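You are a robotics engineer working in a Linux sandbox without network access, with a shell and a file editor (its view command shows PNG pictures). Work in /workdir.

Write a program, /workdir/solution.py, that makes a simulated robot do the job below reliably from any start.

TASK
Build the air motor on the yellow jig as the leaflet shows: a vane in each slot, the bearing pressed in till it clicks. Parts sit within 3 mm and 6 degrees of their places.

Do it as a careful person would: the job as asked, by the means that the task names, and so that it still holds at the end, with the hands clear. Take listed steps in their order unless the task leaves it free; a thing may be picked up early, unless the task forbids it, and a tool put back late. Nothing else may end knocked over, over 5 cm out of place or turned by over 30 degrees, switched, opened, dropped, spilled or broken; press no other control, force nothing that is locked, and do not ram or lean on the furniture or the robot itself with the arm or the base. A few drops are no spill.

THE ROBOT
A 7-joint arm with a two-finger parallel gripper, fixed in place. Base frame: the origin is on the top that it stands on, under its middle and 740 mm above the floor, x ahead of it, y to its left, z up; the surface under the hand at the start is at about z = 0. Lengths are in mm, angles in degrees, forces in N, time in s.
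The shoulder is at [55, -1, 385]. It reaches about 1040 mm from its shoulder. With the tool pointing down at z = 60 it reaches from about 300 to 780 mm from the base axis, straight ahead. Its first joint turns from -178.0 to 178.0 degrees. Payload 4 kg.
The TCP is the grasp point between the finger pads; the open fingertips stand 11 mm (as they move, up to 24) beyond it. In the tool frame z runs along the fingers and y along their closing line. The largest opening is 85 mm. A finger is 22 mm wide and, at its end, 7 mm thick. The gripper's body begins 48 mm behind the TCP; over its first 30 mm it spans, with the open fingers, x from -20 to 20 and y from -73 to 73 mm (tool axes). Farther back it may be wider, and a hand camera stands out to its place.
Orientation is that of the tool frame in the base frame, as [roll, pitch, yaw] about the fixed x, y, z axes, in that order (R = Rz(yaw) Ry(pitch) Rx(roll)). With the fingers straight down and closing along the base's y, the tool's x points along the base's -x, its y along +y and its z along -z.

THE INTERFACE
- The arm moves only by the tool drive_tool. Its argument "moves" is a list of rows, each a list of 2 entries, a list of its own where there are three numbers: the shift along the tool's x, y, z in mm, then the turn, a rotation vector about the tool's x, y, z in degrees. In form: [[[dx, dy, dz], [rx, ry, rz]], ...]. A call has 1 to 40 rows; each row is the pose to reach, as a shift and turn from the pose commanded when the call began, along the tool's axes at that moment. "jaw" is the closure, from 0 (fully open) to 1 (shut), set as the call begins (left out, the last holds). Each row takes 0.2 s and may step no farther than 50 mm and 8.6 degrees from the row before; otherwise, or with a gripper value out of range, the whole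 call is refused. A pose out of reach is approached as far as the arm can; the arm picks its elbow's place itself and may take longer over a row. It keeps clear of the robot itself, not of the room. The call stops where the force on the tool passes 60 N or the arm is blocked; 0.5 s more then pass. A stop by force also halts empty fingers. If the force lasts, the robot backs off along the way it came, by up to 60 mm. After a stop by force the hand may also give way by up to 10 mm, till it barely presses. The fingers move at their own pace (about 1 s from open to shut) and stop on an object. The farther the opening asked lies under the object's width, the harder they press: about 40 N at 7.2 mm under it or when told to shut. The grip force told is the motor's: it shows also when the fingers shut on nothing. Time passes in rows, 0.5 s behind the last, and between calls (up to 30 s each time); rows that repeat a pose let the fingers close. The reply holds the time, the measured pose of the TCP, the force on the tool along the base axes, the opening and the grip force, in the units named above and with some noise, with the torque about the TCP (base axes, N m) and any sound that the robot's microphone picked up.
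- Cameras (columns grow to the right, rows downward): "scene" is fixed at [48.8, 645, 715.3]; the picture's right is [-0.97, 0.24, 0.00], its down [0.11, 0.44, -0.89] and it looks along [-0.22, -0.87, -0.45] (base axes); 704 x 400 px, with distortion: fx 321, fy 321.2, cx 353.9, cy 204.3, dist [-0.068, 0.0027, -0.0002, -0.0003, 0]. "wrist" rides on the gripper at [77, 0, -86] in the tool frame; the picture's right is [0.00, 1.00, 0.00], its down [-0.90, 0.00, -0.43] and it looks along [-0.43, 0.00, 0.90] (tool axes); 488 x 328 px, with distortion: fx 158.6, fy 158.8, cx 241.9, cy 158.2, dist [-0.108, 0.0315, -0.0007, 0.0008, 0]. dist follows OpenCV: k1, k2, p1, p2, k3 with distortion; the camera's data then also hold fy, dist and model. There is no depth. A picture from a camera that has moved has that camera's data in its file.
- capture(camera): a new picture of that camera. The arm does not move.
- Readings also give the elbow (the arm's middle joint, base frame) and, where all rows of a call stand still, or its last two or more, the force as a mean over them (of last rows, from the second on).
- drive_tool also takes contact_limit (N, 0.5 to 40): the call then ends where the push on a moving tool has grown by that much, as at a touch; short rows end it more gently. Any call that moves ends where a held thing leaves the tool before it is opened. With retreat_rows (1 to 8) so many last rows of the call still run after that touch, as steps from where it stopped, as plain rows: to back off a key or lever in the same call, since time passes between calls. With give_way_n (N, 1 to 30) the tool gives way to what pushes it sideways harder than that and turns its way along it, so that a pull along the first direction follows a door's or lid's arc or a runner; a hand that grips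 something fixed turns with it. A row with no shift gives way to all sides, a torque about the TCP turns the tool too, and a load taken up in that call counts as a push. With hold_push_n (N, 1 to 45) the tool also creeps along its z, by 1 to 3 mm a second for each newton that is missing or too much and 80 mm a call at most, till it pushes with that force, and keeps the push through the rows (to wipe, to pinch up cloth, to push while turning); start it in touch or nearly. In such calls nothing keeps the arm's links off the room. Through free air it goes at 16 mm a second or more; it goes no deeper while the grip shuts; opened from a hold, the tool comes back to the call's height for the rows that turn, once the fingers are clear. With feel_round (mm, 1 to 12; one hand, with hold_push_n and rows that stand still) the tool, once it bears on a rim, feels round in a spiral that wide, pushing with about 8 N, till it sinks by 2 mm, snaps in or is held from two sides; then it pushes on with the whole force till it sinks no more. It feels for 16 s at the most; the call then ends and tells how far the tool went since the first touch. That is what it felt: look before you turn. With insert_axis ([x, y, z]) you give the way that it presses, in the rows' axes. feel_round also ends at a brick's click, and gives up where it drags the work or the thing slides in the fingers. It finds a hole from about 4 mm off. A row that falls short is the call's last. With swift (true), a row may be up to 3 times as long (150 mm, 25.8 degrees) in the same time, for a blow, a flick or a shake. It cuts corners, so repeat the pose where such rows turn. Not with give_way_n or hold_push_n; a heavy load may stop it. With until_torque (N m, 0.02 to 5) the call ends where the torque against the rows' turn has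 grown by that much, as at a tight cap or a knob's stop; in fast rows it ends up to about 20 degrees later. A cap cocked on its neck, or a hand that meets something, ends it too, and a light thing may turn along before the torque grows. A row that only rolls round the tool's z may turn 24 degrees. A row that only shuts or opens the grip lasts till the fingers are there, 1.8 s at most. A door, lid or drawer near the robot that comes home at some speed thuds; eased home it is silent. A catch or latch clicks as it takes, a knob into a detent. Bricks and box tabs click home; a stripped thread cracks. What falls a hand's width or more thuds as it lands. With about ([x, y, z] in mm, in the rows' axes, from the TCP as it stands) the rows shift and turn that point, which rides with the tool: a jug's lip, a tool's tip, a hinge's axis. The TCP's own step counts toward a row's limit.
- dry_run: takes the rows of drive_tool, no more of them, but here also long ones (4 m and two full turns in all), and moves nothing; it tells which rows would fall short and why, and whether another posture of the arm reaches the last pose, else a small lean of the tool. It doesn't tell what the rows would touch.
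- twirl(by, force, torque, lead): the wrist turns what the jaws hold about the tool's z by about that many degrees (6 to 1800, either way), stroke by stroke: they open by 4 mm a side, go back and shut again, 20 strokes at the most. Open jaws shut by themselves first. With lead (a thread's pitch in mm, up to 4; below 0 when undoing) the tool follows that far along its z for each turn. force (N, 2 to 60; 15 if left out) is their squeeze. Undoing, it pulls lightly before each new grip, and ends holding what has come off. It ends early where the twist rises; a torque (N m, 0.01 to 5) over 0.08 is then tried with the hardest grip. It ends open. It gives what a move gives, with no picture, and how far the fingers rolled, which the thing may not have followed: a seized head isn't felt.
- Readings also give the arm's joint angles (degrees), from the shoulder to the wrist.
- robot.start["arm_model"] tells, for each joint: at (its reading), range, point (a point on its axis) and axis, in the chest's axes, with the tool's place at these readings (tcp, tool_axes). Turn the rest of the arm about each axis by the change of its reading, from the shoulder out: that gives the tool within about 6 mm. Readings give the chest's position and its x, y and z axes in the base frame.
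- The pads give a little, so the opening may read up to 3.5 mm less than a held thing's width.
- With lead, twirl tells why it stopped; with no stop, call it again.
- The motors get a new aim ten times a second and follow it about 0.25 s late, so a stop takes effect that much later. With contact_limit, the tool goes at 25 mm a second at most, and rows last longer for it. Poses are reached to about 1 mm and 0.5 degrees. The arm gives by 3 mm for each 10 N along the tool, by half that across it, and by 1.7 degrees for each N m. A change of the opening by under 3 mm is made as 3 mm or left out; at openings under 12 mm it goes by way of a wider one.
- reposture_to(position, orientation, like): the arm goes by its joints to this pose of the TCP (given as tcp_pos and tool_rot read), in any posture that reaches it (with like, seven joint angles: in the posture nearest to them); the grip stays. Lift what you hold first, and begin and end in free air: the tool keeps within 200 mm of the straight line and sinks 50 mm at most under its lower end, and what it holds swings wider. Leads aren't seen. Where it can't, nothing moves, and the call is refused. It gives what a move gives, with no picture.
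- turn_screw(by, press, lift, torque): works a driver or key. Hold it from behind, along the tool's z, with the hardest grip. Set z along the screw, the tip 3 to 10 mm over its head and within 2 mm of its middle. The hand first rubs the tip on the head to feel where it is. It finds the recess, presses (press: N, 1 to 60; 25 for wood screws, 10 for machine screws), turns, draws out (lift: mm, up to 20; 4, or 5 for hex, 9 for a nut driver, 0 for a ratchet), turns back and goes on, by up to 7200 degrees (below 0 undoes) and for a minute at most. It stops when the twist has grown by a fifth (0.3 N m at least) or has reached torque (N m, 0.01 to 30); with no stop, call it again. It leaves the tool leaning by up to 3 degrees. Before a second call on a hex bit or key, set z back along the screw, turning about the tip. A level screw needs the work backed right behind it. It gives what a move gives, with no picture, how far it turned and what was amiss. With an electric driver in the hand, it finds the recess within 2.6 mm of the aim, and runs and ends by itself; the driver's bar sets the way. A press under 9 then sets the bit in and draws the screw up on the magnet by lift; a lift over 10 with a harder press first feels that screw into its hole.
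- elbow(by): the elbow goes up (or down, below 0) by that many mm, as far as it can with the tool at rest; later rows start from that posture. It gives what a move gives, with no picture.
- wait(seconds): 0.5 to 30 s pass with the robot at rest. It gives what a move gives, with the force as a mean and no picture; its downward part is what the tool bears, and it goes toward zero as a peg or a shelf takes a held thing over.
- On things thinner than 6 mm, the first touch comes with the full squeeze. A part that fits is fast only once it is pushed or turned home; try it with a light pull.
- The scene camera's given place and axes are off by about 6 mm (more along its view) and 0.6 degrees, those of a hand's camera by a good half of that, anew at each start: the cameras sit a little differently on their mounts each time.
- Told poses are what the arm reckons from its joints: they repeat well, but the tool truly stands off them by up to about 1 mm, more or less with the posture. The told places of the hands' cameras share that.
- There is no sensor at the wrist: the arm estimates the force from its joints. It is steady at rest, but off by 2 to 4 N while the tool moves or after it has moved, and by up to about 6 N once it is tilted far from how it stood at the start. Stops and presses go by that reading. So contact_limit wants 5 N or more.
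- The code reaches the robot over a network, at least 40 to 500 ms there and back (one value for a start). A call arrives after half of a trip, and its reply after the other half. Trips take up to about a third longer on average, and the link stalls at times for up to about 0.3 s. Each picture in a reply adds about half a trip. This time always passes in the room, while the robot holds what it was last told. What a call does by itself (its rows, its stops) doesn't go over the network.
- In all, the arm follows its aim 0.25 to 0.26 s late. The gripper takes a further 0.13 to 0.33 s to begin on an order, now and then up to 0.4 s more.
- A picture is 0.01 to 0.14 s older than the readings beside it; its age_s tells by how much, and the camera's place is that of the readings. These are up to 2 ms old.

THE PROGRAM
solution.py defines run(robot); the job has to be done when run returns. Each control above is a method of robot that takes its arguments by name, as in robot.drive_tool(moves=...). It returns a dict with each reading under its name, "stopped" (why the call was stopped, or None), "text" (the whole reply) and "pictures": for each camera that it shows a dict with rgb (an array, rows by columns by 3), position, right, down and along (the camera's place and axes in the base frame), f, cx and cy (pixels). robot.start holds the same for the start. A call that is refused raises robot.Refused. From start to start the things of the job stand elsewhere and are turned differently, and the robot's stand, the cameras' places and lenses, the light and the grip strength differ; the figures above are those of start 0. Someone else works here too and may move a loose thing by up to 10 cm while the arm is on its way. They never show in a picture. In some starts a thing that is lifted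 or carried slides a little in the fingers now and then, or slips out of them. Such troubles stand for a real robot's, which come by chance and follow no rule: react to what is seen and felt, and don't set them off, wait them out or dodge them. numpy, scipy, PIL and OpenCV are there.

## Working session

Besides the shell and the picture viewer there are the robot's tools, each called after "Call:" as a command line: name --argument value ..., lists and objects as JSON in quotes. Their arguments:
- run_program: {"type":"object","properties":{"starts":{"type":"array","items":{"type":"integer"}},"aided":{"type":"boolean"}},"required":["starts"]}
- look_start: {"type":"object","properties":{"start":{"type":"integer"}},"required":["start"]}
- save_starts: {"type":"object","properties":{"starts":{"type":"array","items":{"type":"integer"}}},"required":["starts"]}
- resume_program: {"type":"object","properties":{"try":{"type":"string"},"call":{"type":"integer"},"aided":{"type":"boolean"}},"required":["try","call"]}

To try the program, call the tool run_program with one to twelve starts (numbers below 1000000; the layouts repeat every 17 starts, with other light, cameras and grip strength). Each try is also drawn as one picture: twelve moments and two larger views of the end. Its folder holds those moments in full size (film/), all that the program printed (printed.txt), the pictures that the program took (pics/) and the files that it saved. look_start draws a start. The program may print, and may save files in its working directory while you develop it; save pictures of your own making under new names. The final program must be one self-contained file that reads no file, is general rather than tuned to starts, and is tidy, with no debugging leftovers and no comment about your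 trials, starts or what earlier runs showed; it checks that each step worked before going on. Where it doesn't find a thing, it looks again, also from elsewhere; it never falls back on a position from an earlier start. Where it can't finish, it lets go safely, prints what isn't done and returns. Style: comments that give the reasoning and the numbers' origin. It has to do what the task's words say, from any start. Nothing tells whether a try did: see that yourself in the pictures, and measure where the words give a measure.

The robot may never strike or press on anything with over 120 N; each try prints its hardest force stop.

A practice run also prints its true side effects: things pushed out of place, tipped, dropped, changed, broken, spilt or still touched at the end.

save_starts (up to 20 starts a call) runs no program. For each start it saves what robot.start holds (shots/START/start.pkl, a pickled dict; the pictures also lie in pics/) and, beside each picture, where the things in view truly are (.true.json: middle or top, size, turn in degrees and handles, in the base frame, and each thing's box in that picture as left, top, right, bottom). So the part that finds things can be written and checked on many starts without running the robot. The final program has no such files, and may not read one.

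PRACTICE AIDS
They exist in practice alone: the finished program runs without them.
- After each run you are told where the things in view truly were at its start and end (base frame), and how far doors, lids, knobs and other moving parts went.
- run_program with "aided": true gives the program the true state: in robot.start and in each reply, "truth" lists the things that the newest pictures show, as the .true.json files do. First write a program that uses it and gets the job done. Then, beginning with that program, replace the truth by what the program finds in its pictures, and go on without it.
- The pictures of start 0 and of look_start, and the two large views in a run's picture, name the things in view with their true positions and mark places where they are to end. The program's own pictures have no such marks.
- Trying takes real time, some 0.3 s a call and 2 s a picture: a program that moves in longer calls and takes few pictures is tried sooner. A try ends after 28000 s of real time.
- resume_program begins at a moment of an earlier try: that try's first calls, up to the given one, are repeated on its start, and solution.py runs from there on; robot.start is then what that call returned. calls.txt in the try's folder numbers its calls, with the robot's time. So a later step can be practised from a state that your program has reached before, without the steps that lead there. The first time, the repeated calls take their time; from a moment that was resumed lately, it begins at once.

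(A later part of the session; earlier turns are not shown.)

```bash
cd /workdir && cat src/30_jig.py src/35_parts.py src/36_kinds.py
```

```text
# ---------------------------------------------------------------- the jig

def jig_model():
    """The jig's edges, at the places where close pictures from all sides put them."""
    def beside_cup(points, across, eye):
        seen = turned_away(points, across, eye)
        for z in (20.0, 33.0, JIG_RIM_TOP):
            sight = points + (eye - points) * (z - points[:, 2:]) / (eye[2] - points[:, 2:])
            seen &= np.hypot(sight[:, 0], sight[:, 1]) > JIG_RIM_R + 3
        return seen

    def against_bench(points, across, eye):
        behind = points + (points - eye) * (points[:, 2:] - JIG_BASE_TOP) / (eye[2] - points[:, 2:])
        return turned_away(points, across, eye) & (np.abs(behind[:, :2]) > np.add(JIG_HALF, 3)).any(1)

    a, b = JIG_HALF
    z = JIG_BASE_TOP - 2.0      # the paint ends under a 2 mm bevel
    model = []
    for channel in ("yellow", "r"):
        for s in (-1, 1):
            model.append(line((s * a, -0.9 * b, z), (s * a, 0.9 * b, z), (s, 0, 0), 12, channel, -1, beside_cup))
            model.append(line((-0.9 * a, s * b, z), (0.9 * a, s * b, z), (0, s, 0), 18, channel, -1, beside_cup))
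    return model + [ring(32.9, JIG_RIM_TOP, "r", -1, against_bench),
                    ring(27.6, JIG_RIM_TOP - 1.3, "yellow", 1, facing),
                    ring(26.7, JIG_FLOOR + 1.2, "b", -1, turned_away),
                    ring(6.8, JIG_FLOOR - 0.3, "b", 1)]


JIG = jig_model()


def blobs(mask, least):
    """The pixels (column, row) of each connected patch with at least so many of them."""
    labels, count = ndimage.label(mask, np.ones((3, 3)))
    patches = [np.argwhere(labels[box] == k + 1)[:, ::-1] + [box[1].start, box[0].start]
               for k, box in enumerate(ndimage.find_objects(labels, count))]
    return [patch for patch in patches if len(patch) >= least]


def spot_jig(view):
    """The jig's rough pose (its yaw only up to a half turn) and how well it shows.
    The leaflet's drawings of it lose, as they are darker than the paper around them."""
    best = None, 0.0
    yellow = (view.channels["yellow"] > 0.4 * view.channels["r"]) & (view.channels["r"] > 90)
    for patch in blobs(yellow & (view.clear > 0), 60):
        points = view.on_level(patch, 20.0)
        middle = points.mean(0)
        if not 40 < np.ptp(points[:, :2], axis=0).max() < 260 or apart(middle, (0, 0)) > 900:
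            continue
        poses = [standing(middle[0], middle[1], 0.0, yaw) for yaw in range(0, 180, 10)]
        pose, _ = scan([view], JIG, poses, 30.0, 5.0, span=2.0)
        poses = [standing(*pose.p, pose.yaw + d) for d in (-6, -3, 0, 3, 6)]
        best = max(best, scan([view], JIG, poses, 6.0, 1.5, span=1.5), key=lambda found: found[1])
    return best


def calibrate(views, jig):
    """Solves for the jig's pose and the camera mount's error together, from views that
    look at the jig from several sides. Gives both and the share of edge points that fit."""
    def pose_of(x):
        return standing(jig.p[0] + x[6], jig.p[1] + x[7], 0.0, jig.yaw + x[8])

    # Until the mount is known, each view needs its own fit to pick the right edges.
    poses = []
    for view in views:
        rough = [standing(jig.p[0], jig.p[1], z, jig.yaw) for z in (-8, -4, 0, 4, 8)]
        poses.append(fit_standing([view], JIG, scan([view], JIG, rough, 18.0, 1.5, 1.5)[0], rise=8.0)[0])
    x = np.r_[views[0].mount, 0.0, 0.0, 0.0]
    for width in (2.0, 1.5, 1.2):
        found = [find_edges(view, JIG, pose, width) for view, pose in zip(views, poses)]

        def misses(y):
            pose = pose_of(y)
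            return np.concatenate([((view.project(pose(points), y[:6]) - pixels) * normals).sum(1)
                                   for view, (points, pixels, normals, _) in zip(views, found)])
        for _ in range(2):
            x = solve(misses, x, np.zeros(9), (6, 6, 6, 0.4, 0.4, 0.4, 30, 30, 10))
        for view in views:
            view.set_mount(x[:6])
        poses = [pose_of(x)] * len(views)
    return pose_of(x), x[:6], float((np.abs(misses(x)) < 0.7).sum() / sum(f[3] for f in found))


def label_to_front(views, jig):
    """Settles the jig's half turn by its white label, which lies on the pin's side."""
    label = np.array([[x, y, JIG_BASE_TOP] for x in range(-18, 19, 3) for y in (-39.0, -36.5)])
    whiteness = []
    for half_turn in (0.0, 180.0):
        pose = standing(*jig.p, jig.yaw + half_turn)
        values = np.ravel([view.values("b", pose(label)) for view in views])
        # The cup hides the label in some views, so only the brighter values count.
        whiteness.append(np.nanpercentile(values, 80))
    return standing(*jig.p, jig.yaw + 180.0 * int(whiteness[1] > whiteness[0]))


# ---------------------------------------------------------------- the parts' looks

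def slot_sides():
    """For both walls of each of the rotor's six slots: its way out and the way to that wall."""
    return [(out, s * np.cross(UP, out)) for out in towards(np.arange(0.0, 360.0, 60.0))
            for s in (-1, 1)]


def rotor_face_model():
    """The slots in the rotor's face and the bright end of its shaft. Seen from about 30
    degrees off its axis, machined faces are bright and slots and bores are dark.
    In the blue channel a slot is still dark when it has its orange vane."""
    def past_shaft(points, across, eye):
        seen = np.full(len(points), eye[2] > ROTOR_LEN)
        for z in np.linspace(ROTOR_FACE, ROTOR_LEN, 5):
            sight = points + (eye - points) * (z - ROTOR_FACE) / (eye[2] - ROTOR_FACE)
            seen &= np.hypot(sight[:, 0], sight[:, 1]) > SHAFT_R + 1.0
        return seen

    walls = []
    for out, side in slot_sides():
        start = side * SLOT_WIDTH / 2 + ROTOR_FACE * UP
        walls.append(line(start + 9.0 * out, start + 16.0 * out, side, 5, "b", 1, past_shaft))
    return [joined(walls), ring(SHAFT_R - 0.7, ROTOR_LEN, "grey", -1)]


def lying_rotor_model():
    """The slots along the rotor's side, the ends of its body and its bright shaft."""
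    def in_front(points, across, eye):
        sight = (eye - points)[:, :2]
        return (sight * points[:, :2]).sum(1) > 0.5 * ROTOR_R * np.linalg.norm(sight, axis=1)

    lips = []
    for out, side in slot_sides():
        start = side * SLOT_WIDTH / 2 + out * (ROTOR_R - 0.3)
        lips.append(line(start + (PINION_LEN + 3) * UP, start + (ROTOR_FACE - 3) * UP, side,
                         8, "grey", 1, in_front))
    return [joined(lips), flank(SHAFT_R, ROTOR_FACE + 4, ROTOR_LEN - 1, "grey", -1),
            ring(ROTOR_R, PINION_LEN, "grey", 0, in_front), ring(ROTOR_R, ROTOR_FACE, "grey", 0, in_front),
            ring(SHAFT_R - 0.3, ROTOR_LEN, "grey", 0, facing), flank(6.3, 1.0, 12.0, "grey", 0)]


def dowel_hole(z, channel):
    return ring(2.2, z, channel, 1, centre=(0.0, -PIN_AT))


ROTOR_EDGES = rotor_face_model()
LYING_ROTOR_EDGES = lying_rotor_model()
CYLINDER_EDGES = [ring(CYLINDER_R - 0.2, CYLINDER_LEN, "grey", -1),
                  ring(BORE_R, CYLINDER_LEN, "grey", 1, centre=(0.0, BORE_SHIFT)),
                  dowel_hole(CYLINDER_LEN, "grey")]
PLATE_EDGES = [ring(PLATE_R, PLATE_FLANGE, "red", -1, turned_away),
               ring(PLATE_R, PLATE_FLANGE, "r", -1, facing),
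               ring(BOSS_R, PLATE_LEN, "r", -1), ring(13.35, PLATE_LEN, "r", 1),
               ring(5.0, PLATE_FLANGE, "red", 1, turned_away), dowel_hole(PLATE_FLANGE, "red")]
BEARING_EDGES = [ring(radius, BEARING_LEN, "r", sign)
                 for radius, sign in ((12.9, -1), (10.74, 1), (7.6, -1), (5.2, 1))]
VANE_EDGES = [box(VANE_WIDTH / 2, VANE_THICK / 2, VANE_LEN, "warm", 1.5)]
RACK_SLOTS = [standing((k - 2.5) * RACK_PITCH, 0.0, RACK_FLOOR, 90.0) for k in range(6)]
RACK_EDGES = [frame(*RACK_HALF, RACK_TOP, "warm", 3.0)]


# ---------------------------------------------------------------- the parts, and how to hold them

# A way to hold a part: its width there, the opening on the way to it, the height in the part
# of the fingertips' lowest corner, how much higher their edge may cross the part's axis when
# the hand leans, and the headings in the part's frame that it can be held from.
Hold = namedtuple("Hold", "width opening height slack headings")
# The same for a part on its side: how far under its axis that corner goes, and where along it.
SideHold = namedtuple("SideHold", "width opening depth height")
Grip = namedtuple("Grip", "width opening pose cost")    # pose: the tool's, in the part's frame
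ALL_ROUND = range(0, 360, 15)


@dataclass(eq=False)
class Kind:
    name: str
    edges: list
    period: int         # the turn after which it fits again
    sections: tuple     # (radius, top) of the cylinders that it consists of
    home: float         # the height of its underside when it is built in
    release: float      # ... and when the fingers let go of it
    holds: tuple        # the best one first
    side_edges: list = None
    side_hold: SideHold = None

    @property
    def length(self):
        return self.sections[-1][1]

    def edges_for(self, pose):
        return self.side_edges if is_lying(pose) else self.edges


# The fingers have to end above the jig's rim (47) for the rotor and the cylinder, above the
# plate's boss (95) for the bearing and above the shaft (96) for a vane. So a vane is let go
# 9 deep in its slot and drops the rest of the way, and the bearing is only started by hand.
ROTOR = Kind("rotor", ROTOR_EDGES, 60, ((ROTOR_R, ROTOR_FACE), (SHAFT_R, ROTOR_LEN)),
             JIG_FLOOR - PINION_LEN, JIG_FLOOR - PINION_LEN,
             (Hold(35.4, 56, 34, 8, ALL_ROUND), Hold(35.4, 46, 42, 4, ALL_ROUND)),
             LYING_ROTOR_EDGES, SideHold(35.4, 52, 12.0, 50.0))
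CYLINDER = Kind("cylinder", CYLINDER_EDGES, 360, ((CYLINDER_R, CYLINDER_LEN),), JIG_FLOOR, JIG_FLOOR,
                (Hold(54, 74, 14, 8, ALL_ROUND), Hold(54, 64, 22, 4, ALL_ROUND)))
VANE = Kind("vane", VANE_EDGES, 180, ((VANE_WIDTH / 2, VANE_LEN),), JIG_FLOOR, MOTOR_FACE - 9,
            (Hold(VANE_WIDTH, 26, 28, 2, (90, 270)), Hold(VANE_THICK, 18, 28, 2, (0, 180))),
            VANE_EDGES, SideHold(VANE_WIDTH, 20, 1.2, 34.5))
PLATE = Kind("end plate", PLATE_EDGES, 360, ((PLATE_R, PLATE_FLANGE), (BOSS_R, PLATE_LEN)),
             MOTOR_FACE, MOTOR_FACE, (Hold(32.8, 46, 8, 2, ALL_ROUND), Hold(54, 68, 1.5, 2, ALL_ROUND)))
BEARING = Kind("bearing", BEARING_EDGES, 30, ((BEARING_R, BEARING_LEN),),
               MOTOR_FACE + PLATE_FLANGE, MOTOR_FACE + PLATE_LEN - 2.5,
               (Hold(26, 40, 3, 1.5, ALL_ROUND), Hold(26, 33, 3, 1.5, ALL_ROUND)))


def by_corner(corner, side, heading, lean, width):
    """The tool's pose that has a corner of the fingertips at this point: that towards the
    heading for side = 1, the other for side = -1."""
    axes = hand((0, 0, 0), heading, lean).R
    return Pose(corner - axes @ [-side * FINGER_HALF, 0.0, tip_reach(width)], axes)


def upright_grips(kind):
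    """The hand leans about its closing line, so that the pads stay flat on the part."""
    for rank, hold in enumerate(kind.holds):
        for lean in (0, 10, -10, 20, -20, 30, -30, 40, -40, 50):
            side, slope = np.copysign(1, lean), np.radians(abs(lean))
            out = min(FINGER_HALF * np.cos(slope), hold.slack / max(np.tan(slope), 1e-3))
            for heading in hold.headings:
                corner = side * out * towards(heading) + hold.height * UP
                yield Grip(hold.width, hold.opening, by_corner(corner, side, heading, lean, hold.width),
                           3.0 * rank + (lean / 15.0) ** 2)


def side_grips(kind, pose):
    """Grips on a lying part. With the hand leaning towards the part's top end, the turn that
    stands the part up leaves the hand leaning the other way, still above the work."""
    hold, sky = kind.side_hold, bearing_of(pose.R[2])
    for lean in (30, 45, 60, 75, 90, 105, 120):
        # Beyond the upright, the fingertips' other corner is the lower one.
        side, height = (-1, hold.height) if lean <= 90 else (1, hold.height - 2 * FINGER_HALF)
        corner = -hold.depth * towards(sky) + height * UP
        for way, heading in ((1, sky), (-1, sky + 180.0)):
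            yield Grip(hold.width, hold.opening,
                       by_corner(corner, way * side, heading, way * lean, hold.width),
                       ((lean - 90) / 25.0) ** 2)


def grips_on(kind, pose):
    return list(side_grips(kind, pose) if is_lying(pose) else upright_grips(kind))


# ---------------------------------------------------------------- keeping clear

# Something to keep clear of: a rectangle, grown by a radius, and all that lies under its top.
Solid = namedtuple("Solid", "pose half radius top")


def post(pose, radius, top):
    return Solid(pose, (0.0, 0.0), radius, top)


def solids_of(kind, pose):
    if is_lying(pose):
        radius = kind.sections[0][0]
        middle = standing(*pose(kind.length / 2 * UP), bearing_of(pose.R[:, 2]))
        return [Solid(middle, (kind.length / 2, radius), 0.0, min(radius, middle.p[2]))]
    if kind is VANE:
        return [Solid(pose, (VANE_WIDTH / 2, VANE_THICK / 2), 0.0, VANE_LEN)]
    return [post(pose, radius, top) for radius, top in kind.sections]


def gap(points, solids):
    """The least room beside the points. Over a solid a millimetre counts as eight,
    because the fingers have to work just above the bench and the motor."""
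    least = np.inf
    for solid in solids:
        local = (points - solid.pose.p) @ solid.pose.R
        beyond = np.maximum(np.abs(local[:, :2]) - solid.half, 0.0)
        least = min(least, np.maximum(np.hypot(*beyond.T) - solid.radius,
                                      8.0 * (local[:, 2] - solid.top)).min())
    return least


@lru_cache(maxsize=None)
def hand_points(*openings):
    """Points all through the hand at these openings, with its camera and the wrist."""
    camera, wrist = ((35, -45, -120), (102, 45, -64)), ((-50, -50, -340), (50, 50, -110))
    points = []
    for low, high in [camera, wrist] + [box for w in openings for box in hand_boxes(w)]:
        spacing = 4.0 + max(10.0 - high[2], 0.0) / 8      # finest at the fingertips
        lines = [np.linspace(a, b, int((b - a) / spacing) + 2) for a, b in zip(low, high)]
        points.append(np.stack(np.meshgrid(*lines), -1).reshape(-1, 3))
    return np.vstack(points)
```

```bash
cd /workdir && cat src/37_chart.py src/40_arm.py
```

```text
# ---------------------------------------------------------------- the bench from above

class Chart:
    """Top-down maps of the bench, blended from several views. A thing is sharp in the map
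    that is made for the height of its top; what lies higher or lower is smeared."""
    CELL = 1.5

    def __init__(self, views, jig):
        self.views, self.jig, self.maps = views, jig, {}
        x, y = np.meshgrid(np.arange(-450, 600, self.CELL), np.arange(-400, 350, self.CELL))
        self.points = jig(np.dstack([x, y, np.zeros_like(x)]))
        self.free = np.hypot(self.points[..., 0], self.points[..., 1]) > STAND_R + 10
        self.leaflet = self.find_leaflet()

    def level(self, z):
        if z not in self.maps:
            points = self.points[::4, ::4] + z * UP     # in between, the pixels are interpolated
            columns, rows = np.float32(np.indices(self.free.shape)[::-1] / 4)
            sums, weights = 0.0, 0.0
            for view in self.views:
                eye = view.camera().p
                steepness = (eye[2] - z) / np.linalg.norm(points - eye, axis=-1)
                fine = cv2.remap(np.float32(np.dstack([view.project(points), steepness])),
                                 columns, rows, cv2.INTER_LINEAR, borderMode=cv2.BORDER_REPLICATE)
                pixels = np.ascontiguousarray(fine[..., :2])
                weight = cv2.remap(view.clear, pixels, None, cv2.INTER_NEAREST) * fine[..., 2] ** 6
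                sums += weight[..., None] * cv2.remap(view.colours, pixels, None, cv2.INTER_LINEAR)
                weights += weight
            # What no view shows is filled with the bench's grey.
            self.maps[z] = channels_of((sums + 100 * 1e-4) / (weights + 1e-4)[..., None])
        return self.maps[z]

    def find_leaflet(self):
        """The pose of the middle of the leaflet's lower edge, or None. Its drawings would
        pass for parts, so it is struck from the area that is searched."""
        paper = (self.level(8.0)["b"] > 135) & self.free
        paper[:int(480 / self.CELL)] = False        # it stands behind the jig
        patches = blobs(paper, 3000)
        if not patches:
            return None
        hull = cv2.convexHull(np.int32(max(patches, key=len)))
        cover = cv2.fillConvexPoly(np.zeros(paper.shape, np.uint8), hull, 1)
        self.free &= cv2.dilate(cover, np.ones((9, 9))) == 0
        ends = cv2.approxPolyDP(hull, 5.0, True)[:, 0]
        # The outline runs anticlockwise, so the lower edge is the side that gains most x.
        k = np.argmax(np.roll(ends[:, 0], -1) - ends[:, 0])
        left, right = (self.points[row, column] for column, row in np.roll(ends, -k, 0)[:2])
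        return standing(*(left + right) / 2, bearing_of(right - left))

    def template(self, half, values_at):
        x, y = np.meshgrid(*[np.arange(-(half // self.CELL), half // self.CELL + 1) * self.CELL] * 2)
        return values_at(x, y)

    def matches(self, image, templates, count):
        """The places where one of the templates (NaN: doesn't matter) fits best, each as
        (score, point, which template). The score is the correlation; a floor under the
        image's spread keeps faint stains from scoring like real things."""
        image, scores = np.float32(image), []
        for template in templates:
            inside = np.float32(np.isfinite(template)) / np.isfinite(template).sum()
            pattern = np.nan_to_num((template - np.nanmean(template)) / np.nanstd(template))
            mean = cv2.filter2D(image, -1, inside)
            spread = np.maximum(cv2.filter2D(image * image, -1, inside) - mean * mean, 0)
            scores.append(cv2.filter2D(image, -1, pattern * inside) / np.sqrt(spread + 15.0 ** 2))
        best = np.max(scores, 0) * self.free
        peaks = np.argwhere((best == ndimage.maximum_filter(best, 15)) & (best > 0.1))
        peaks = sorted(map(tuple, peaks), key=lambda peak: -best[peak])[:count]
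        return [(float(best[peak]), self.points[peak], int(np.argmax([s[peak] for s in scores])))
                for peak in peaks]

    def round_things(self, z, channel, profile, count=3):
        """Matches a profile of (outer radius, value) steps."""
        radii, values = np.transpose(profile)
        template = self.template(radii[-1], lambda x, y: np.append(values, np.nan)[
            np.searchsorted(radii, np.hypot(x, y))])
        return [(score, point) for score, point, _ in
                self.matches(self.level(z)[channel], [template], count)]

    def oblong_things(self, image, half_x, half_y, count=3):
        """Matches a bright rectangle with a dark border, turned every way."""
        def turned(x, y, angle):
            u, v, _ = np.abs(np.dstack([x, y, 0 * x]) @ turn("z", angle)).transpose(2, 0, 1)
            beyond = np.maximum(u - half_x, v - half_y)
            return np.where(beyond < 8.0, beyond < 0.0, np.nan)

        angles = np.arange(0.0, 180.0, 5.0 if half_x > 50 else 15.0)
        templates = [self.template(np.hypot(half_x, half_y) + 8, lambda x, y: turned(x, y, angle))
                     for angle in angles]
        return [(score, standing(*point, self.jig.yaw + angles[k]))
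                for score, point, k in self.matches(image, templates, count)]

    def tinted(self, z, redness, tolerance):
        """100 where the map is a brown or orange with this share of red over green."""
        level = self.level(z)
        red, yellow = level["red"] / (level["r"] + 10), level["yellow"] / (level["r"] + 10)
        return 100 * np.exp(-((red - redness) / tolerance) ** 2 - ((yellow - 0.2) / 0.17) ** 2)


# ---------------------------------------------------------------- the arm

SHOULDER = np.array([60.0, 0.0, 385.0])     # from the arm model, as are the lengths below
WRIST = np.array([0.0, 0.0, -310.0])        # in the tool frame
SAFE_Z = MOTOR_TOP + 10.0                   # nothing on the bench but the leaflet is this high


def twist_of(pose):
    """About the angle of the last joint: 0 with the camera looking at the robot."""
    return wrap(heading_and_tilt(pose)[0] - bearing_of(pose.p - SHOULDER) - 180.0)


def strain(pose):
    """How awkward a pose is for the arm; infinite if it is out of reach. The wrist gets from
    243 to 735 from the shoulder, and the last joint to 175 degrees; the margins leave the elbow
    some play. Leaning by over 56 degrees, the forearm would come down among the things."""
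    stretch, twist = np.linalg.norm(pose(WRIST) - SHOULDER), twist_of(pose)
    if not 265.0 < stretch < 718.0 or abs(twist) > 145.0 or pose.R[2, 2] > -0.55:
        return np.inf
    return (twist / 80.0) ** 2 + max(stretch - 680.0, 300.0 - stretch, 0.0) / 15.0


def within_reach(pose):
    return np.isfinite(strain(pose))


def drawn_in(pose):
    """The pose, moved towards or away from the robot if the wrist is too far or too near."""
    wrist = pose(WRIST) - SHOULDER
    level = np.sqrt(max(np.clip(np.linalg.norm(wrist), 260.0, 724.0) ** 2 - wrist[2] ** 2, 0.0))
    return pose.shifted((level - np.hypot(*wrist[:2])) * towards(bearing_of(wrist)))


def viewpoint(point, distance, twist, tilt, ahead=0.0):
    """The tool's pose that has a point at this distance from the camera, `ahead` degrees
    past the picture's middle towards the fingers."""
    heading = bearing_of(point - SHOULDER) + 180.0 + twist
    axes = hand((0, 0, 0), heading, tilt).R
    ray = turn("y", -ahead) @ CAMERA_AXES[2]
    return Pose(point - axes @ (CAMERA_AT + distance * ray), axes)


def rows(start, goal, step, spin=None):
    """Poses from start to goal, along an arc round the robot so as not to cut close to it.
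    `spin` picks the way round for the heading."""
    if spin is None:
        spin = wrap(heading_and_tilt(goal)[0] - heading_and_tilt(start)[0])
    lean = Rotation.from_matrix(start.R.T @ turn("z", -spin) @ goal.R).as_rotvec(degrees=True)
    swing = wrap(bearing_of(goal.p - SHOULDER) - bearing_of(start.p - SHOULDER))
    first, last = start.p - SHOULDER, turn("z", -swing) @ (goal.p - SHOULDER)
    way = np.hypot(np.linalg.norm(last - first),
                   np.radians(swing) * max(np.hypot(*first[:2]), np.hypot(*last[:2])))
    count = int(max(way / step, (abs(spin) + np.linalg.norm(lean)) / 8.0)) + 1
    return [Pose(SHOULDER + turn("z", s * swing) @ (first + s * (last - first)),
                 turn("z", s * spin) @ start.R @ Rotation.from_rotvec(s * lean, degrees=True).as_matrix())
            for s in np.arange(1, count + 1) / count]


class Arm:
    """Moves the robot by poses in the base frame and keeps its latest readings."""

    def __init__(self, robot):
        self.robot = robot
        self.mount = np.zeros(6)
        self.load = np.zeros((0, 3))    # the corners of what is held, in the tool frame
        self.note(robot.start)
        self.aim = self.pose            # the commanded pose, which rows count from

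    def note(self, reply):
        self.reply = reply
        self.opening = reply["gripper_width"]
        self.pose = Pose(reply["tcp_pos"],
                         Rotation.from_euler("xyz", reply["tool_rot"], degrees=True).as_matrix())

    def drive(self, poses, **options):
        """Runs rows through these poses. Tells whether it came to the last one."""
        # 20 rows turn by less than a half turn, so their rotation vectors don't wrap.
        for first in range(0, len(poses), 20):
            part = poses[first:first + 20]
            steps = [self.aim.inverse() @ pose for pose in part]
            self.note(self.robot.drive_tool(
                moves=[[s.p.tolist(), Rotation.from_matrix(s.R).as_rotvec(degrees=True).tolist()]
                       for s in steps], **options))
            miss = part[-1].inverse() @ self.pose
            if (self.reply["stopped"] or np.linalg.norm(miss.p) > 5.0
                    or Rotation.from_matrix(miss.R).magnitude() > np.radians(3.0)):
                if 'changed by as much' not in (self.reply["stopped"] or ''): log('  short:', miss.p, (self.reply["stopped"] or '')[:90], self.reply['joint angles'], self.reply.get('heard', ''))  # dev
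                self.aim = self.pose
                return False
            self.aim = part[-1]
        return True

    def move(self, goal, step=20.0, **options):
        """Goes to a pose nearby; a last still row lets the arm come to rest."""
        return self.drive(rows(self.aim, goal, step) + [goal], **options)

    def raised(self, pose, floor=SAFE_Z):
        """The pose, lifted if need be till the hand and its load are above the floor."""
        lowest = pose(np.vstack([hand_points(0.0), self.load]))[:, 2].min()
        return pose.shifted(max(floor - lowest, 0.0) * UP)

    def travel(self, goal, floor=SAFE_Z, **options):
        """Goes up, across and down to a pose, with the last joint kept off its stops."""
        up, over = self.raised(self.aim, floor), self.raised(goal, floor)
        last_joint = self.reply["joint angles"][6]
        spin = (twist_of(goal) - last_joint - wrap(twist_of(up) - last_joint)
                + wrap(bearing_of(over.p - SHOULDER) - bearing_of(up.p - SHOULDER)))
        across = [drawn_in(self.raised(pose, floor)) for pose in rows(up, over, 30.0, spin)]
        if not self.drive(rows(self.aim, up, 25.0) + across + rows(across[-1], goal, 25.0) + [goal], **options):
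            raise Trouble("the arm stopped on its way")

    def lower(self, goal, limit=7.0):
        """Goes down to a pose but stops at a touch. Tells how far above it the tool is."""
        self.drive(rows(self.aim, goal, 5.0) + [goal], contact_limit=limit)
        return self.pose.p[2] - goal.p[2]

    def lift(self, by):
        return self.move(self.aim.shifted(by * UP))

    def feel_round(self, radius, push):
        """Lets the hand search for a hole under what it holds, and push it in."""
        self.drive([self.aim] * 2, hold_push_n=push, feel_round=radius,
                   insert_axis=(-self.aim.R[2]).tolist())
        log('  felt:', [l for l in self.reply['text'].split('\n') if 'since' in l or 'feel' in l or 'felt' in l][:1])  # dev
        self.aim = self.pose

    def jaws(self, opening):
        self.drive([self.aim], jaw=closure(opening))

    def look(self):
        picture = self.robot.capture(camera="wrist")["pictures"]["wrist"]
        return View(picture, self.pose.p, self.opening, self.mount)


def closure(opening):
    return float(np.clip(1 - opening / JAW_SPAN, 0, 1))
```

```bash
cd /workdir && cat src/50_setup.py src/60_bench.py
```

```text
# ---------------------------------------------------------------- getting one's bearings

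def search_jig(arm):
    """The jig's rough pose: from the first picture, else from a sweep round the robot.
    The sweep keeps the starting height and stays near the robot, where there is room."""
    def views():
        yield View(arm.robot.start["pictures"]["wrist"], arm.pose.p, arm.opening, arm.mount)
        azimuth, height = bearing_of(arm.pose.p - SHOULDER), max(arm.pose.p[2], 300.0)
        side = -np.sign(azimuth) or 1.0
        for swing in (25, 0, 50, -25, 75, -50, 100, 125):
            outward = azimuth + side * swing
            twist = np.copysign(90.0, arm.reply["joint angles"][6])  # the picture's width lies outward
            arm.travel(hand(SHOULDER + 400.0 * towards(outward), outward + 180.0 + twist).at_height(height))
            yield arm.look()

    for view in views():
        jig, strength = spot_jig(view)
        if strength > 6.0:      # the jig scores about 8, other yellow things under 4
            return jig
    raise Trouble("the yellow jig is not to be seen")


def measure_jig(arm, rough):
    """Calibrates the camera on the jig and gives the jig's pose. Looks from all round, near
    and far, straight and aslant, keep the mount's shift and its turn apart."""
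    side = np.copysign(1.0, arm.reply["joint angles"][6])
    views = []
    for twist, distance, tilt, ahead in ((135, 270, 0, -15), (135, 205, 20, 0), (90, 205, 0, -25),
                                         (45, 205, 0, 5), (0, 210, -15, -5), (-45, 260, 0, -30),
                                         (-90, 205, 20, 0), (-135, 205, 0, 5)):
        pose = arm.raised(viewpoint(rough([0, 0, 30]), distance, side * twist, tilt, ahead))
        if within_reach(pose):
            # The way to the first of them may lead over the leaflet, so it keeps its height.
            arm.travel(pose, SAFE_Z if views else arm.aim.p[2] - 30.0)
            views.append(arm.look())
    if len(views) < 4:
        raise Trouble("the arm can't look at the jig from enough sides")
    jig, arm.mount, share = calibrate(views, rough)
    log('jig', jig.p, round(jig.yaw, 1), 'mount', arm.mount, 'share %.2f' % share)  # dev
    if share < 0.6:
        raise Trouble("the pictures of the jig don't agree")
    return label_to_front(views, jig)


def look_down_on(arm, point, distance):
    """A picture from about straight above a point, or from the nearest place within reach."""
    outward = towards(bearing_of(point - SHOULDER))
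    for shift in sorted(range(-300, 301, 30), key=abs):
        for tilt, ahead in ((15, -10), (25, 0), (0, -20), (-10, -25)):
            pose = viewpoint(point + shift * outward, distance, 0.0, tilt, ahead)
            if within_reach(pose) and apart(pose.p, SHOULDER) > 260.0:
                arm.travel(pose)
                return arm.look()
    raise Trouble("the arm can't look at the bench")


# ---------------------------------------------------------------- what is where

# Places in the jig's frame to look down on. From 280 mm a picture covers 800 by 550 and shows
# the bearing 15 pixels wide. The second round looks from in between and farther out.
SURVEYS = ([(-220, 60), (-220, -170), (-20, -170), (-20, 80), (180, 80), (180, -170), (360, -150), (360, 80)],
           [(-300, 120), (-120, -50), (-150, -280), (80, -280), (80, -50), (80, 130), (280, -40),
            (300, -280), (440, -40)])


class Bench:
    """Knows where things were last seen, looks for them, and says which poses are free."""

    def __init__(self, arm):
        self.arm = arm
        self.jig = measure_jig(arm, search_jig(arm))
        self.built = {}                 # kind: its pose in the motor
        self.guesses = {}               # kind: where it may be, the likeliest pose first
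        self.racked = list(range(6))    # the rack's slots that still hold a vane
        self.survey(SURVEYS[0])

    def survey(self, spots):
        """Charts the bench. The profiles are the parts' brightness from the middle outward."""
        chart = Chart([look_down_on(self.arm, self.jig([x, y, 0.0]), 280.0) for x, y in spots], self.jig)
        shaft_end = [(4.5, 180), (6, 100), (12, 50)]

        def upright(*looks):
            return [(score, standing(*point)) for score, point in chart.round_things(*looks)]
        found = {
            ROTOR: upright(ROTOR_LEN, "grey", shaft_end)
            + [(score, lying(point + [SHAFT_R * 1.6 - ROTOR_LEN, 0, ROTOR_R], 0.0, 0.0))
               for score, point in chart.round_things(ROTOR_R, "grey", shaft_end)],
            CYLINDER: upright(CYLINDER_LEN, "grey", [(19, 20), (22, 80), (27, 150), (32, 85)]),
            PLATE: upright(BEARING_LEN, "red", [(27, 100), (35, 0)]),
            BEARING: upright(BEARING_LEN, "r", [(5.2, 30), (7.6, 160), (10.7, 80), (12.9, 160), (16, 90)]),
            VANE: [(score, lying(pose([-VANE_LEN / 2, 0, VANE_THICK / 2]), pose.yaw, 90.0)) for score, pose in
                   chart.oblong_things(chart.tinted(VANE_THICK, 0.45, 0.15), VANE_LEN / 2, VANE_WIDTH / 2)],
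            "rack": chart.oblong_things(chart.tinted(RACK_TOP, 0.27, 0.15), *RACK_HALF),
            "block": chart.oblong_things(chart.tinted(BLOCK_TOP, 0.27, 0.15), *BLOCK_HALF)}
        log('survey', {getattr(k, 'name', k): [round(s, 2) for s, p in sorted(v, key=lambda f: -f[0])[:2]] for k, v in found.items() if k not in self.built})  # dev
        self.guesses = {kind: [pose for _, pose in sorted(scored, key=lambda f: -f[0])]
                        for kind, scored in found.items()}
        self.leaflet = chart.leaflet

    def solids(self, without=None):
        """All that stands on the bench, but for the part whose pose is `without`."""
        jig = self.jig
        solids = [post(Pose(), 5000.0, -1.0), post(Pose(), STAND_R + 15.0, 300.0),
                  Solid(jig, JIG_HALF, 0.0, JIG_BASE_TOP), post(jig, JIG_RIM_R, JIG_RIM_TOP),
                  post(jig @ Pose([0, -PIN_AT, 0]), 1.75, PIN_TOP)]
        solids += [post(jig @ Pose([x, 0, 0]), 8.0, 15.0) for x in (-50, 50)]       # its bolts
        if self.leaflet:    # 420 by 328, leaning back at 54 degrees; grown by 15
            solids.append(Solid(self.leaflet @ Pose(R=turn("x", 54.0)) @ Pose([0, 164, 0]), (210, 164), 15.0, 15.0))
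        solids += [Solid(block, BLOCK_HALF, 2.0, BLOCK_TOP + 1) for block in self.guesses["block"][:1]]
        things = [(kind, self.built.get(kind) or pose) for kind in (ROTOR, CYLINDER, PLATE, BEARING)
                  for pose in self.guesses[kind][:1]]
        for rack in self.guesses["rack"][:1]:
            solids.append(Solid(rack, RACK_HALF, 1.0, RACK_TOP + 1))
            things += [(VANE, rack @ RACK_SLOTS[k]) for k in self.racked]
        for kind, pose in things:
            if without is None or np.linalg.norm(pose.p - without.p) > 1.0:
                solids += solids_of(kind, pose)
        return solids

    def views_of(self, point, count=2):
        """Close pictures of a point from different sides. They are taken about 30 degrees off
        the vertical, as the metal parts mirror the dark gripper when seen from straight above."""
        solids, options = self.solids(), []
        for tilt, ahead in ((0, 3), (10, 13), (-10, -7), (20, 20), (-20, -17), (30, 20), (40, 20)):
            for twist in range(-120, 121, 30):
                poses = (viewpoint(point, d, twist, tilt, ahead) for d in range(160, 400, 10))
                pose = next(p for p in poses if self.arm.raised(p, SAFE_Z - 25.0).p[2] == p.p[2])
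                sight = np.linspace(point, pose(CAMERA_AT), 20)[3:]
                if within_reach(pose) and gap(pose(hand_points(JAW_SPAN)), solids) > 30.0:
                    options.append((strain(pose) + abs(tilt) / 5 + 10 * (gap(sight, solids) < 5.0), twist, pose))
        views, twists = [], []
        for _ in range(count if options else 0):
            _, twist, pose = min(options, key=lambda o: o[0] + sum(max(90 - abs(o[1] - t), 0) / 10 for t in twists))
            self.arm.travel(pose, jaw=0.0)
            views.append(self.arm.look())
            twists.append(twist)
        return views

    def measure(self, kind, guess):
        """The part's pose from close pictures, or None if it isn't within 12 mm of the guess."""
        if kind == "rack":
            views = self.views_of(guess(RACK_TOP * UP))
            poses = [standing(*guess.p, guess.yaw + d) for d in (-4, -2, 0, 2, 4)]
            pose, share = fit_standing(views, RACK_EDGES, scan(views, RACK_EDGES, poses, 12.0, 1.5)[0])
            log('measure rack', pose.p, round(pose.yaw, 1), 'share %.2f' % share)  # dev
            return pose if share > 0.75 else None
        views = self.views_of(guess((kind.length - 8.0) * UP))
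        if not views:
            return None
        if is_lying(guess):
            pose, share = measure_lying(views, kind, guess)
        else:
            pose, share = measure_upright(views, kind, guess)
        log('measure', kind.name, pose.p, round(pose.yaw, 1), 'share %.2f' % share, 'lying' * int(is_lying(pose)), truth(views[-1], kind, pose))  # dev
        return pose if share > 0.58 else None

    def locate(self, kind):
        """Measures a thing where it was last seen; if it isn't there, searches the bench anew."""
        for spots in (None,) + SURVEYS:
            if spots:
                self.survey(spots)
            for guess in self.guesses[kind][:4]:
                pose = self.measure(kind, guess)
                if pose:
                    self.guesses[kind] = [pose]
                    return pose
        raise Trouble("can't find the " + getattr(kind, "name", kind))

    def free_spot(self, near):
        """The place with most room round it, well within reach and close to `near`."""
        solids = self.solids()[1:]
        spots = [self.jig([x, y, 0.0]) for x in range(-200, 301, 20) for y in range(-240, 141, 20)]
        return max((spot for spot in spots if 380.0 < apart(spot, SHOULDER) < 560.0),
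                   key=lambda spot: min(gap(spot[None], solids), 90.0) - 0.05 * apart(spot, near))


def measure_upright(views, kind, guess):
    """Scans for the place, then for the yaw, and fits both and the height."""
    x, y, z = guess.p
    poses = [standing(x, y, z + rise, k * kind.period / 8) for k in range(8) for rise in (0.0, JIG_BASE_TOP)]
    pose, _ = scan(views, kind.edges, poses, 12.0, 1.5)
    pose, _ = scan(views, kind.edges, [standing(*pose.p, yaw) for yaw in range(0, kind.period, 5)], 1.5, 0.75)
    pose, share = fit_standing(views, kind.edges, pose, rise=4.0)
    if abs(pose.p[2]) < 3.0:    # on the bench, which settles its height better than pictures do
        return fit_standing(views, kind.edges, pose.at_height(0.0))
    return pose, share


def measure_lying(views, kind, guess):
    if kind is ROTOR:           # only the place of its bright shaft is known
        anchor, directions, rolls = ROTOR_LEN - 8.0, range(0, 360, 6), range(0, 60, 15)
    else:                       # either end may be its top: take the one towards the robot
        anchor, rolls = VANE_LEN / 2, (90.0,)
        directions = bearing_of(SHOULDER - guess.p) + np.arange(-90, 90, 6)
    point = guess(anchor * UP)
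    poses = [lying(point - anchor * towards(a), a, roll) for a in directions for roll in rolls]
    pose, _ = scan(views, kind.side_edges, poses, 6.0, 2.0, span=1.5)
    pose, _ = fit_free(views, kind.side_edges, pose, kind.length / 2, (3, 3, 5), (3, 3, 10 * (kind is ROTOR) + 0.1))
    roll = bearing_of([-pose.R[2, 0], pose.R[2, 1]])
    level = lying(pose.p, bearing_of(pose.R[:, 2]), roll).at_height(guess.p[2])
    return fit_standing(views, kind.side_edges, level, spin=5.0)
```

```bash
cd /workdir && cat src/70_job.py; cat dev/hook.py dev/mk.sh dev/dv.py
```

```text
# ---------------------------------------------------------------- handling

def crowding(pose, grip, solids):
    """The cost of a hand pose for the little room round it; infinite if there is none."""
    room = gap(pose(hand_points(grip.width, grip.opening)), solids)
    return np.inf if room < 2.0 else 0.7 * max(10.0 - room, 0.0)


def plan(kind, pose, goals, solids):
    """The best grip on a part for bringing it to one of the goals, and that goal; or None."""
    options = []
    for grip in grips_on(kind, pose):
        cost = grip.cost + strain(pose @ grip.pose)
        if np.isfinite(cost):
            options += [(cost + strain(goal @ grip.pose), grip, goal) for goal in goals]
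    best, least, at_pick = None, np.inf, {}
    for cost, grip, goal in sorted(options, key=lambda option: option[0]):
        if cost >= least:       # crowding, which is slow to work out, can only add to it
            break
        if id(grip) not in at_pick:
            at_pick[id(grip)] = crowding(pose @ grip.pose, grip, solids)
        cost += at_pick[id(grip)]
        if cost < least:
            cost += crowding(goal @ grip.pose, grip, solids)
        if cost < least:
            best, least = (grip, goal), cost
    if best: log('plan', kind.name, 'cost %.1f' % least, 'w', best[0].width, best[0].opening, [(round(twist_of(p @ best[0].pose)), round(heading_and_tilt(p @ best[0].pose)[1]), round(gap((p @ best[0].pose)(hand_points(best[0].width, best[0].opening)), solids))) for p in (pose, best[1])])  # dev
    return best


class Fitter:
    """Takes parts from the bench and puts them into the motor."""

    def __init__(self, arm):
        self.arm = arm
        self.bench = Bench(arm)
        self.kind = self.grip = self.held = None    # held: the part's pose in the tool frame

    def holding(self):
        return self.held is not None and abs(self.arm.opening - self.grip.width) < 2.5

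    def check_hold(self):
        if not self.holding():
            raise Trouble("the %s is not in the fingers" % self.kind.name)

    def hold_as(self, held):
        radius = self.kind.sections[0][0]
        self.held = held
        self.arm.load = held(corners((-radius, -radius, 0.0), (radius, radius, self.kind.length)))

    def take(self, kind, pose, grip):
        arm, goal = self.arm, pose @ grip.pose
        self.kind, self.grip = kind, grip
        arm.travel(arm.raised(goal), jaw=closure(grip.opening))
        if kind is VANE and is_lying(pose):
            goal = goal.shifted(-1.5 * UP)      # so low a thing is only caught with the tips on the bench
        left = arm.lower(goal)
        log('take: left %.1f' % left, 'err', arm.pose.p - goal.p, 'F', arm.reply['wrist_force'])  # dev
        if left > 2.5:
            raise Trouble("the fingers met something on the way to the " + kind.name)
        arm.jaws(0.0)
        held = arm.pose.inverse() @ pose
        # The fingers have pushed the part to their middle.
        self.hold_as(held.shifted([0.0, -held(kind.length / 2 * UP)[1], 0.0]))
        log('  shut', arm.opening)  # dev
        self.check_hold()
        self.look_at_hold(first=True)

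    def look_at_hold(self, first=False):
        """Measures the part in the fingers, where it may have been pushed or have slid."""
        view = self.arm.look()
        tool, kind = self.arm.pose, self.kind
        expected = tool @ self.held
        edges = kind.edges_for(expected)
        if first:       # it still stands on the bench
            pose, _ = scan([view], edges, [expected], 3.0, 0.5)
            pose, share = fit_standing([view], edges, pose, spin=3.0)
        else:
            pose, _ = scan([view], edges, [expected], 8.0, 0.5, axes=np.array([UP, 0.1 * tool.R[:, 1]]))
            pose, share = fit_free([view], edges, pose, kind.length, (0.7, 0.7, 2.0), (1.0, 1.0, 2.0))
        log('  hold', 'first' if first else 'hover', 'share %.2f' % share, 'shift', tool.R.T @ (pose.p - expected.p), 'turn', Rotation.from_matrix(tool.R.T @ pose.R @ expected.R.T @ tool.R).as_rotvec(degrees=True), truth(view, kind, expected))  # dev
        view.meta(kind.name, expected)  # dev
        if share > 0.6 and first and kind is not VANE:
            self.hold_as(tool.inverse() @ pose)

    def carry(self, goal):
        """Brings the held part over a goal, and checks that it came along."""
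        self.arm.travel(self.arm.raised(goal @ self.held.inverse()))
        self.check_hold()

    def let_go(self):
        arm = self.arm
        if self.holding():
            self.bench.guesses[self.kind] = [arm.pose @ self.held]
        self.held, arm.load = None, np.zeros((0, 3))
        arm.jaws(self.grip.opening)
        arm.move(arm.raised(arm.aim))

    def set_down(self, goal):
        self.carry(goal)
        self.arm.lower(goal.shifted(-2.0 * UP) @ self.held.inverse())
        self.let_go()

    def set_in(self, goal):
        """Lowers the part to its goal. Where it comes to bear on a rim, the hand feels round."""
        arm, kind = self.arm, self.kind
        self.carry(goal)
        self.look_at_hold()
        for attempt, spin in enumerate((0.0, 2.5, -2.5)):
            target = goal @ standing(0, 0, -1.5, spin) @ self.held.inverse()
            arm.move(target.at_height(arm.aim.p[2]))
            left = arm.lower(target) - 1.5
            log('set_in', kind.name, attempt, 'left %.1f' % left, 'err', (arm.pose.p - target.p)[:2], 'F', arm.reply['wrist_force'])  # dev
            for _ in range(2):
                if left > 2.5 and self.holding():
                    arm.feel_round(3.0, 8.0)
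                    before, left = left, arm.pose.p[2] - target.p[2] - 1.5
                    log('  left %.1f' % left, 'err', (arm.pose.p - target.p)[:2])  # dev
                    if before - left < 2.0:
                        break
            self.check_hold()
            if left < 2.5:
                return self.let_go()
            arm.lift(4.0)
        raise Trouble("the %s doesn't go in" % kind.name)

    def resting_poses(self, kind, pose):
        """The part as it lies or stands now, but turned every way on a free spot."""
        middle = pose(kind.length / 2 * UP)
        spot = self.bench.free_spot(middle)
        height = min(kind.sections[0][0], middle[2]) if is_lying(pose) else kind.length / 2
        return [standing(spot[0], spot[1], height, angle) @ pose.shifted(-middle) for angle in range(0, 360, 30)]

    def bring(self, kind, pose, goals):
        """Puts a part in at one of the goals. If no grip serves both for taking it and for
        that, it is only moved to where one does."""
        solids = self.bench.solids(without=pose)
        direct = plan(kind, pose, goals, solids)
        way = direct or plan(kind, pose, [rest for rest in self.resting_poses(kind, pose)
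                                          if plan(kind, rest, goals, solids)], solids)
        if not way:
            raise Trouble("there is no room to take hold of the " + kind.name)
        grip, goal = way
        try:
            self.take(kind, pose, grip)
            if direct:
                self.set_in(goal)
            else:
                self.set_down(goal)
        except Trouble:
            if self.holding():
                self.set_down(pose)
            else:
                self.let_go()
            raise

    # ------------------------------------------------------------ the leaflet's steps

    def is_home(self, kind, pose):
        off = self.bench.jig.inverse() @ pose
        return (np.hypot(*off.p[:2]) < 2.0 and off.p[2] < kind.release + 2.5 and off.p[2] > kind.home - 3.0
                and not is_lying(pose) and (kind.period < 360 or abs(wrap(off.yaw)) < 5.0))

    def fit_part(self, kind):
        """Brings a round part to the jig, until close pictures show it in its place."""
        bench = self.bench
        goals = [bench.jig @ standing(0, 0, kind.release, yaw) for yaw in range(0, 360, kind.period)]
        for _ in range(8):
            pose = bench.locate(kind)
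            if self.is_home(kind, pose):
                bench.built[kind] = standing(*bench.jig(kind.home * UP), pose.yaw)
                return
            try:
                self.bring(kind, pose, goals)
            except Trouble as trouble:
                print("trying again:", trouble)
        raise Trouble("the %s won't go into its place" % kind.name)

    def empty_slots(self):
        """Looks into the motor, where the rotor may have turned, and gives for each empty
        slot the pose of a vane that is started in it."""
        bench = self.bench
        rotor = bench.built[ROTOR]
        views = bench.views_of(rotor(ROTOR_FACE * UP))
        poses = [standing(*rotor.p, rotor.yaw + d) for d in range(-30, 30, 4)]
        rotor, share = fit_standing(views, ROTOR_EDGES, scan(views, ROTOR_EDGES, poses, 1.5, 0.75)[0])
        slots, warmth = [], []
        for yaw in rotor.yaw + np.arange(0.0, 360.0, 60.0):
            out = towards(yaw)
            points = rotor(ROTOR_FACE * UP) + np.outer(np.linspace(11, 17, 7), out)
            warmth.append(np.nanmean([view.values("warm", points) / (view.values("r", points) + 20) for view in views]))
            # Midway between the slot's root and the bore's wall, but no more than 1.5 off the root.
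            wall = BORE_R + BORE_SHIFT * out @ bench.jig.R[:, 1]
            slots.append(standing(*rotor.p + min((7.5 + wall) / 2, 14.0) * out, yaw).at_height(VANE.release))
        log('motor', (bench.jig.inverse() @ rotor).p, 'yaw %.1f' % wrap(rotor.yaw - bench.jig.yaw, 60), 'share %.2f' % share, np.array(warmth))  # dev
        bench.built[ROTOR] = standing(*bench.built[ROTOR].p, rotor.yaw)
        return [slot for slot, warm in zip(slots, warmth) if warm < 0.2]

    def fit_vanes(self):
        bench = self.bench
        for _ in range(14):
            slots = self.empty_slots()
            if not slots:
                return
            goals = [slot @ standing(0, 0, 0, yaw) for slot in slots for yaw in (0, 180)]
            try:
                if len(bench.racked) < len(slots):      # one has gone astray
                    bench.guesses[VANE] = []
                    pose = bench.locate(VANE)
                else:
                    rack = bench.locate("rack")
                    k = min(bench.racked, key=lambda k: apart((rack @ RACK_SLOTS[k]).p, SHOULDER))
                    pose = rack @ RACK_SLOTS[k]
                    bench.racked.remove(k)
                self.bring(VANE, pose, goals)
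            except Trouble as trouble:
                print("trying again:", trouble)
        raise Trouble("not all six vanes are in")

    def press_bearing(self):
        """Presses with a fingertip on either side of the shaft, till the bearing clicks."""
        arm, opening = self.arm, 15.0
        top = self.bench.jig((MOTOR_FACE + PLATE_LEN + tip_reach(opening)) * UP)
        for twist in (0.0, 90.0, -45.0):
            home = hand(top, bearing_of(top - SHOULDER) + 180.0 + twist)
            arm.travel(arm.raised(home), jaw=closure(opening))
            left = arm.lower(home.shifted(-UP))
            log('press: touch %.1f' % (left - 1), 'err', (arm.pose.p - home.p)[:2])  # dev
            clicked = self.push(home)
            arm.move(arm.raised(home))
            if clicked:
                return
        raise Trouble("the bearing doesn't click")

    def push(self, home):
        """The arm gives about 1 mm for 2 N, so aiming lower and lower raises the force slowly."""
        arm = self.arm
        for _ in range(20):
            step = arm.aim.inverse() @ home.at_height(arm.aim.p[2] - 2.0)
            arm.note(arm.robot.drive_tool(moves=[[step.p.tolist(), [0, 0, 0]]] * 3))
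            arm.aim = arm.pose if arm.reply["stopped"] else arm.aim.shifted(arm.aim.R @ step.p)
            log('  push', arm.pose.p - home.p, arm.reply['wrist_force'], arm.reply.get('heard', ''))  # dev
            if "snap" in str(arm.reply.get("heard")):
                return True
            if arm.reply["stopped"] or abs(arm.reply["wrist_force"][2]) > 53.0:
                break
        return False


def run(robot):
    arm = Arm(robot)
    todo = ["rotor", "cylinder", "vanes", "end plate", "bearing", "pressing the bearing in"]
    try:
        fitter = Fitter(arm)
        for step in (lambda: fitter.fit_part(ROTOR), lambda: fitter.fit_part(CYLINDER), fitter.fit_vanes,
                     lambda: fitter.fit_part(PLATE), lambda: fitter.fit_part(BEARING), fitter.press_bearing):
            step()
            todo.pop(0)
        print("The motor is built.")
    except (Trouble, robot.Refused) as trouble:
        print("Stopped: %s. Not done: %s." % (trouble, ", ".join(todo)))
    arm.move(arm.raised(arm.aim, 200.0), jaw=0.0)


# ---- dev hooks
import pickle as _pk, time as _time, sys as _sys
np.set_printoptions(suppress=True, linewidth=200, precision=1)
_N = [0]; _LOG = []
def log(*a):
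    with open('log.txt', 'a') as f: print('[%d]' % _N[0], *a, file=f)
_print = print
def print(*a, **k):
    _print(*a, **k)
    if 'file' not in k: log('PRINT', *a)
_NAMES = {'rotor': 'slotted rotor', 'cylinder': 'motor cylinder', 'end plate': 'end plate', 'bearing': 'rotor bearing', 'vane': 'fibre vane'}
def truth(view, kind, pose):
    T = [t for t in view.truth or [] if t['name'] == _NAMES[kind.name]]
    if not T: return ''
    c = pose(kind.length / 2 * UP)
    t = min(T, key=lambda t: np.linalg.norm(c - t['centre']))
    return '| true-est %s yaw %.0f tilt %s' % (t['centre'] - c, wrap(t['yaw'] - pose.yaw, kind.period), t['tilt'])
def _look(self, name=None):
    o = self.robot.capture(camera="wrist")
    picture = o["pictures"]["wrist"]
    _N[0] += 1
    if name is None:
        f = _sys._getframe(1); names = []
        while f is not None and f.f_code.co_name != 'run' and len(names) < 2:
            if not f.f_code.co_name.startswith('<'): names.append(f.f_code.co_name)
            f = f.f_back
        name = '%03d_' % _N[0] + '-'.join(names)
    o['arm'] = {k: v for k, v in self.reply.items() if k != 'pictures'}; o['mount'] = self.mount
    _pk.dump(o, open(f'snap_{name}.pkl', 'wb'))
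    v = View(picture, self.pose.p, self.opening, self.mount); v.name = name; v.truth = o.get('truth')
    def meta(kind, pose):
        o['meta'] = (kind, pose.p, pose.R); _pk.dump(o, open(f'snap_{name}.pkl', 'wb'))
    v.meta = meta
    return v
Arm.look = _look
_note = Arm.note
def _note2(self, reply):
    _note(self, reply)
    if reply.get('heard'): log('  HEARD', reply['heard'], 't', reply['clock'])
Arm.note = _note2
def st(a, tag=''):
    r = a.reply
    log(tag, 'p', a.pose.p, 'err', a.pose.p - a.aim.p, 'F', r.get('mean force', r['wrist_force']), 'w', r['gripper_width'], r['grasp_force'], 't', r['clock'], (r['stopped'] or '')[:60])
#!/bin/bash
# usage: mk.sh [experiment file]  -> solution.py with dev hooks
cd /workdir; cat src/[1-8]*.py dev/hook.py $1 > solution.py; python3 -m py_compile solution.py && echo built
import glob,pickle,json,time,sys,os
exec(''.join(open(f).read() for f in sorted(glob.glob('/workdir/src/[1-8]*.py'))))
np.set_printoptions(suppress=True,linewidth=200)
def old(d,n,mount=np.zeros(6)):
    o=pickle.load(open(f'{d}/snap_{n}.pkl','rb')); return View(o['pictures']['wrist'],o['arm']['tcp_pos'],o['arm']['gripper_width'],mount)
def startview(s):
    o=pickle.load(open(f'shots/{s}/start.pkl','rb')); return View(o['pictures']['wrist'],o['tcp_pos'],o['gripper_width'],np.zeros(6))
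def show(ims,cols,name='dev/m.png'):
    L=[np.clip(i,0,255).astype(np.uint8) for i in ims]
    H=max(i.shape[0] for i in L); W=max(i.shape[1] for i in L)
    L=[np.pad(i,((0,H-i.shape[0]),(0,W-i.shape[1]),(0,0))) for i in L]
    while len(L)%cols: L.append(np.zeros_like(L[0]))
    cv2.imwrite(name,np.vstack([np.hstack(L[i:i+cols]) for i in range(0,len(L),cols)])[:,:,::-1])
def crop(v,c,half,sc,marks=(),text='',gamma=1.):
    c=np.int32(np.round(c)); M=np.array([[sc,0,sc*(half-c[0])],[0,sc,sc*(half-c[1])]],float)
    im=cv2.warpAffine(v.rgb,M,(int(2*half*sc),)*2,flags=cv2.INTER_CUBIC); im=(255*(im.clip(0,255)/255)**gamma).astype(np.uint8)
    for uv in marks:
        for q in uv: cv2.circle(im,tuple(np.int32(np.round((q-c+half)*sc*16))),12,(0,255,0),-1,cv2.LINE_AA,4)
    cv2.putText(im,str(text),(4,16),0,.5,(255,255,0),1,cv2.LINE_AA); return im
def marks(v,model,pose):
    out=[]
    for e in model:
        p,n,s=edge_in_view(v,e,pose); out.append(p[s])
    return out
def ortho(v,pose,half,res):
    g=np.arange(-half,half+1e-6,res); X,Y=np.meshgrid(g,-g)
    uv=v.project(pose(np.stack([X,Y,0*X],-1))).astype(np.float32); return cv2.remap(v.rgb,uv[...,0],uv[...,1],cv2.INTER_CUBIC)
def snapview(f,mount=None):
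    o=pickle.load(open(f,'rb')); v=View(o['pictures']['wrist'],o['arm']['tcp_pos'],o['arm']['gripper_width'],o['mount'] if mount is None else mount); v.truth=o.get('truth') or []; v.name=os.path.basename(f)[5:-4]; v.arm=o['arm']; return v
class Data:
    def __init__(s,n):
        s.n=n; s.d=[d for d in glob.glob(f'runs/01[123]_start{n}')][0]
        p,y,s.mount=pickle.load(open(s.d+'/jig.pkl','rb')); s.jig=standing(*p,y)
        s.survey=[snapview(f) for f in sorted(glob.glob(s.d+'/snap_*survey.pkl'))]
        s.T={}; s.vanes={}
        for v in s.survey:
            for t in v.truth:
                if t['name']=='fibre vane': s.vanes[tuple(t['centre'])]=t
                else: s.T[t['name']]=t
    def close(s,k): return [snapview(f) for f in sorted(glob.glob(s.d+f'/snap_{k}[0-9].pkl'))]
    def calib(s): return [snapview(f,s.mount) for f in sorted(glob.glob(s.d+'/snap_*measure_jig.pkl'))]
NAME=dict(R='slotted rotor',C='motor cylinder',E='end plate',B='rotor bearing',V='vane rack',K='rotor block',L='leaflet')

def log(*a): print(*a)
def truth(*a): return ''
```

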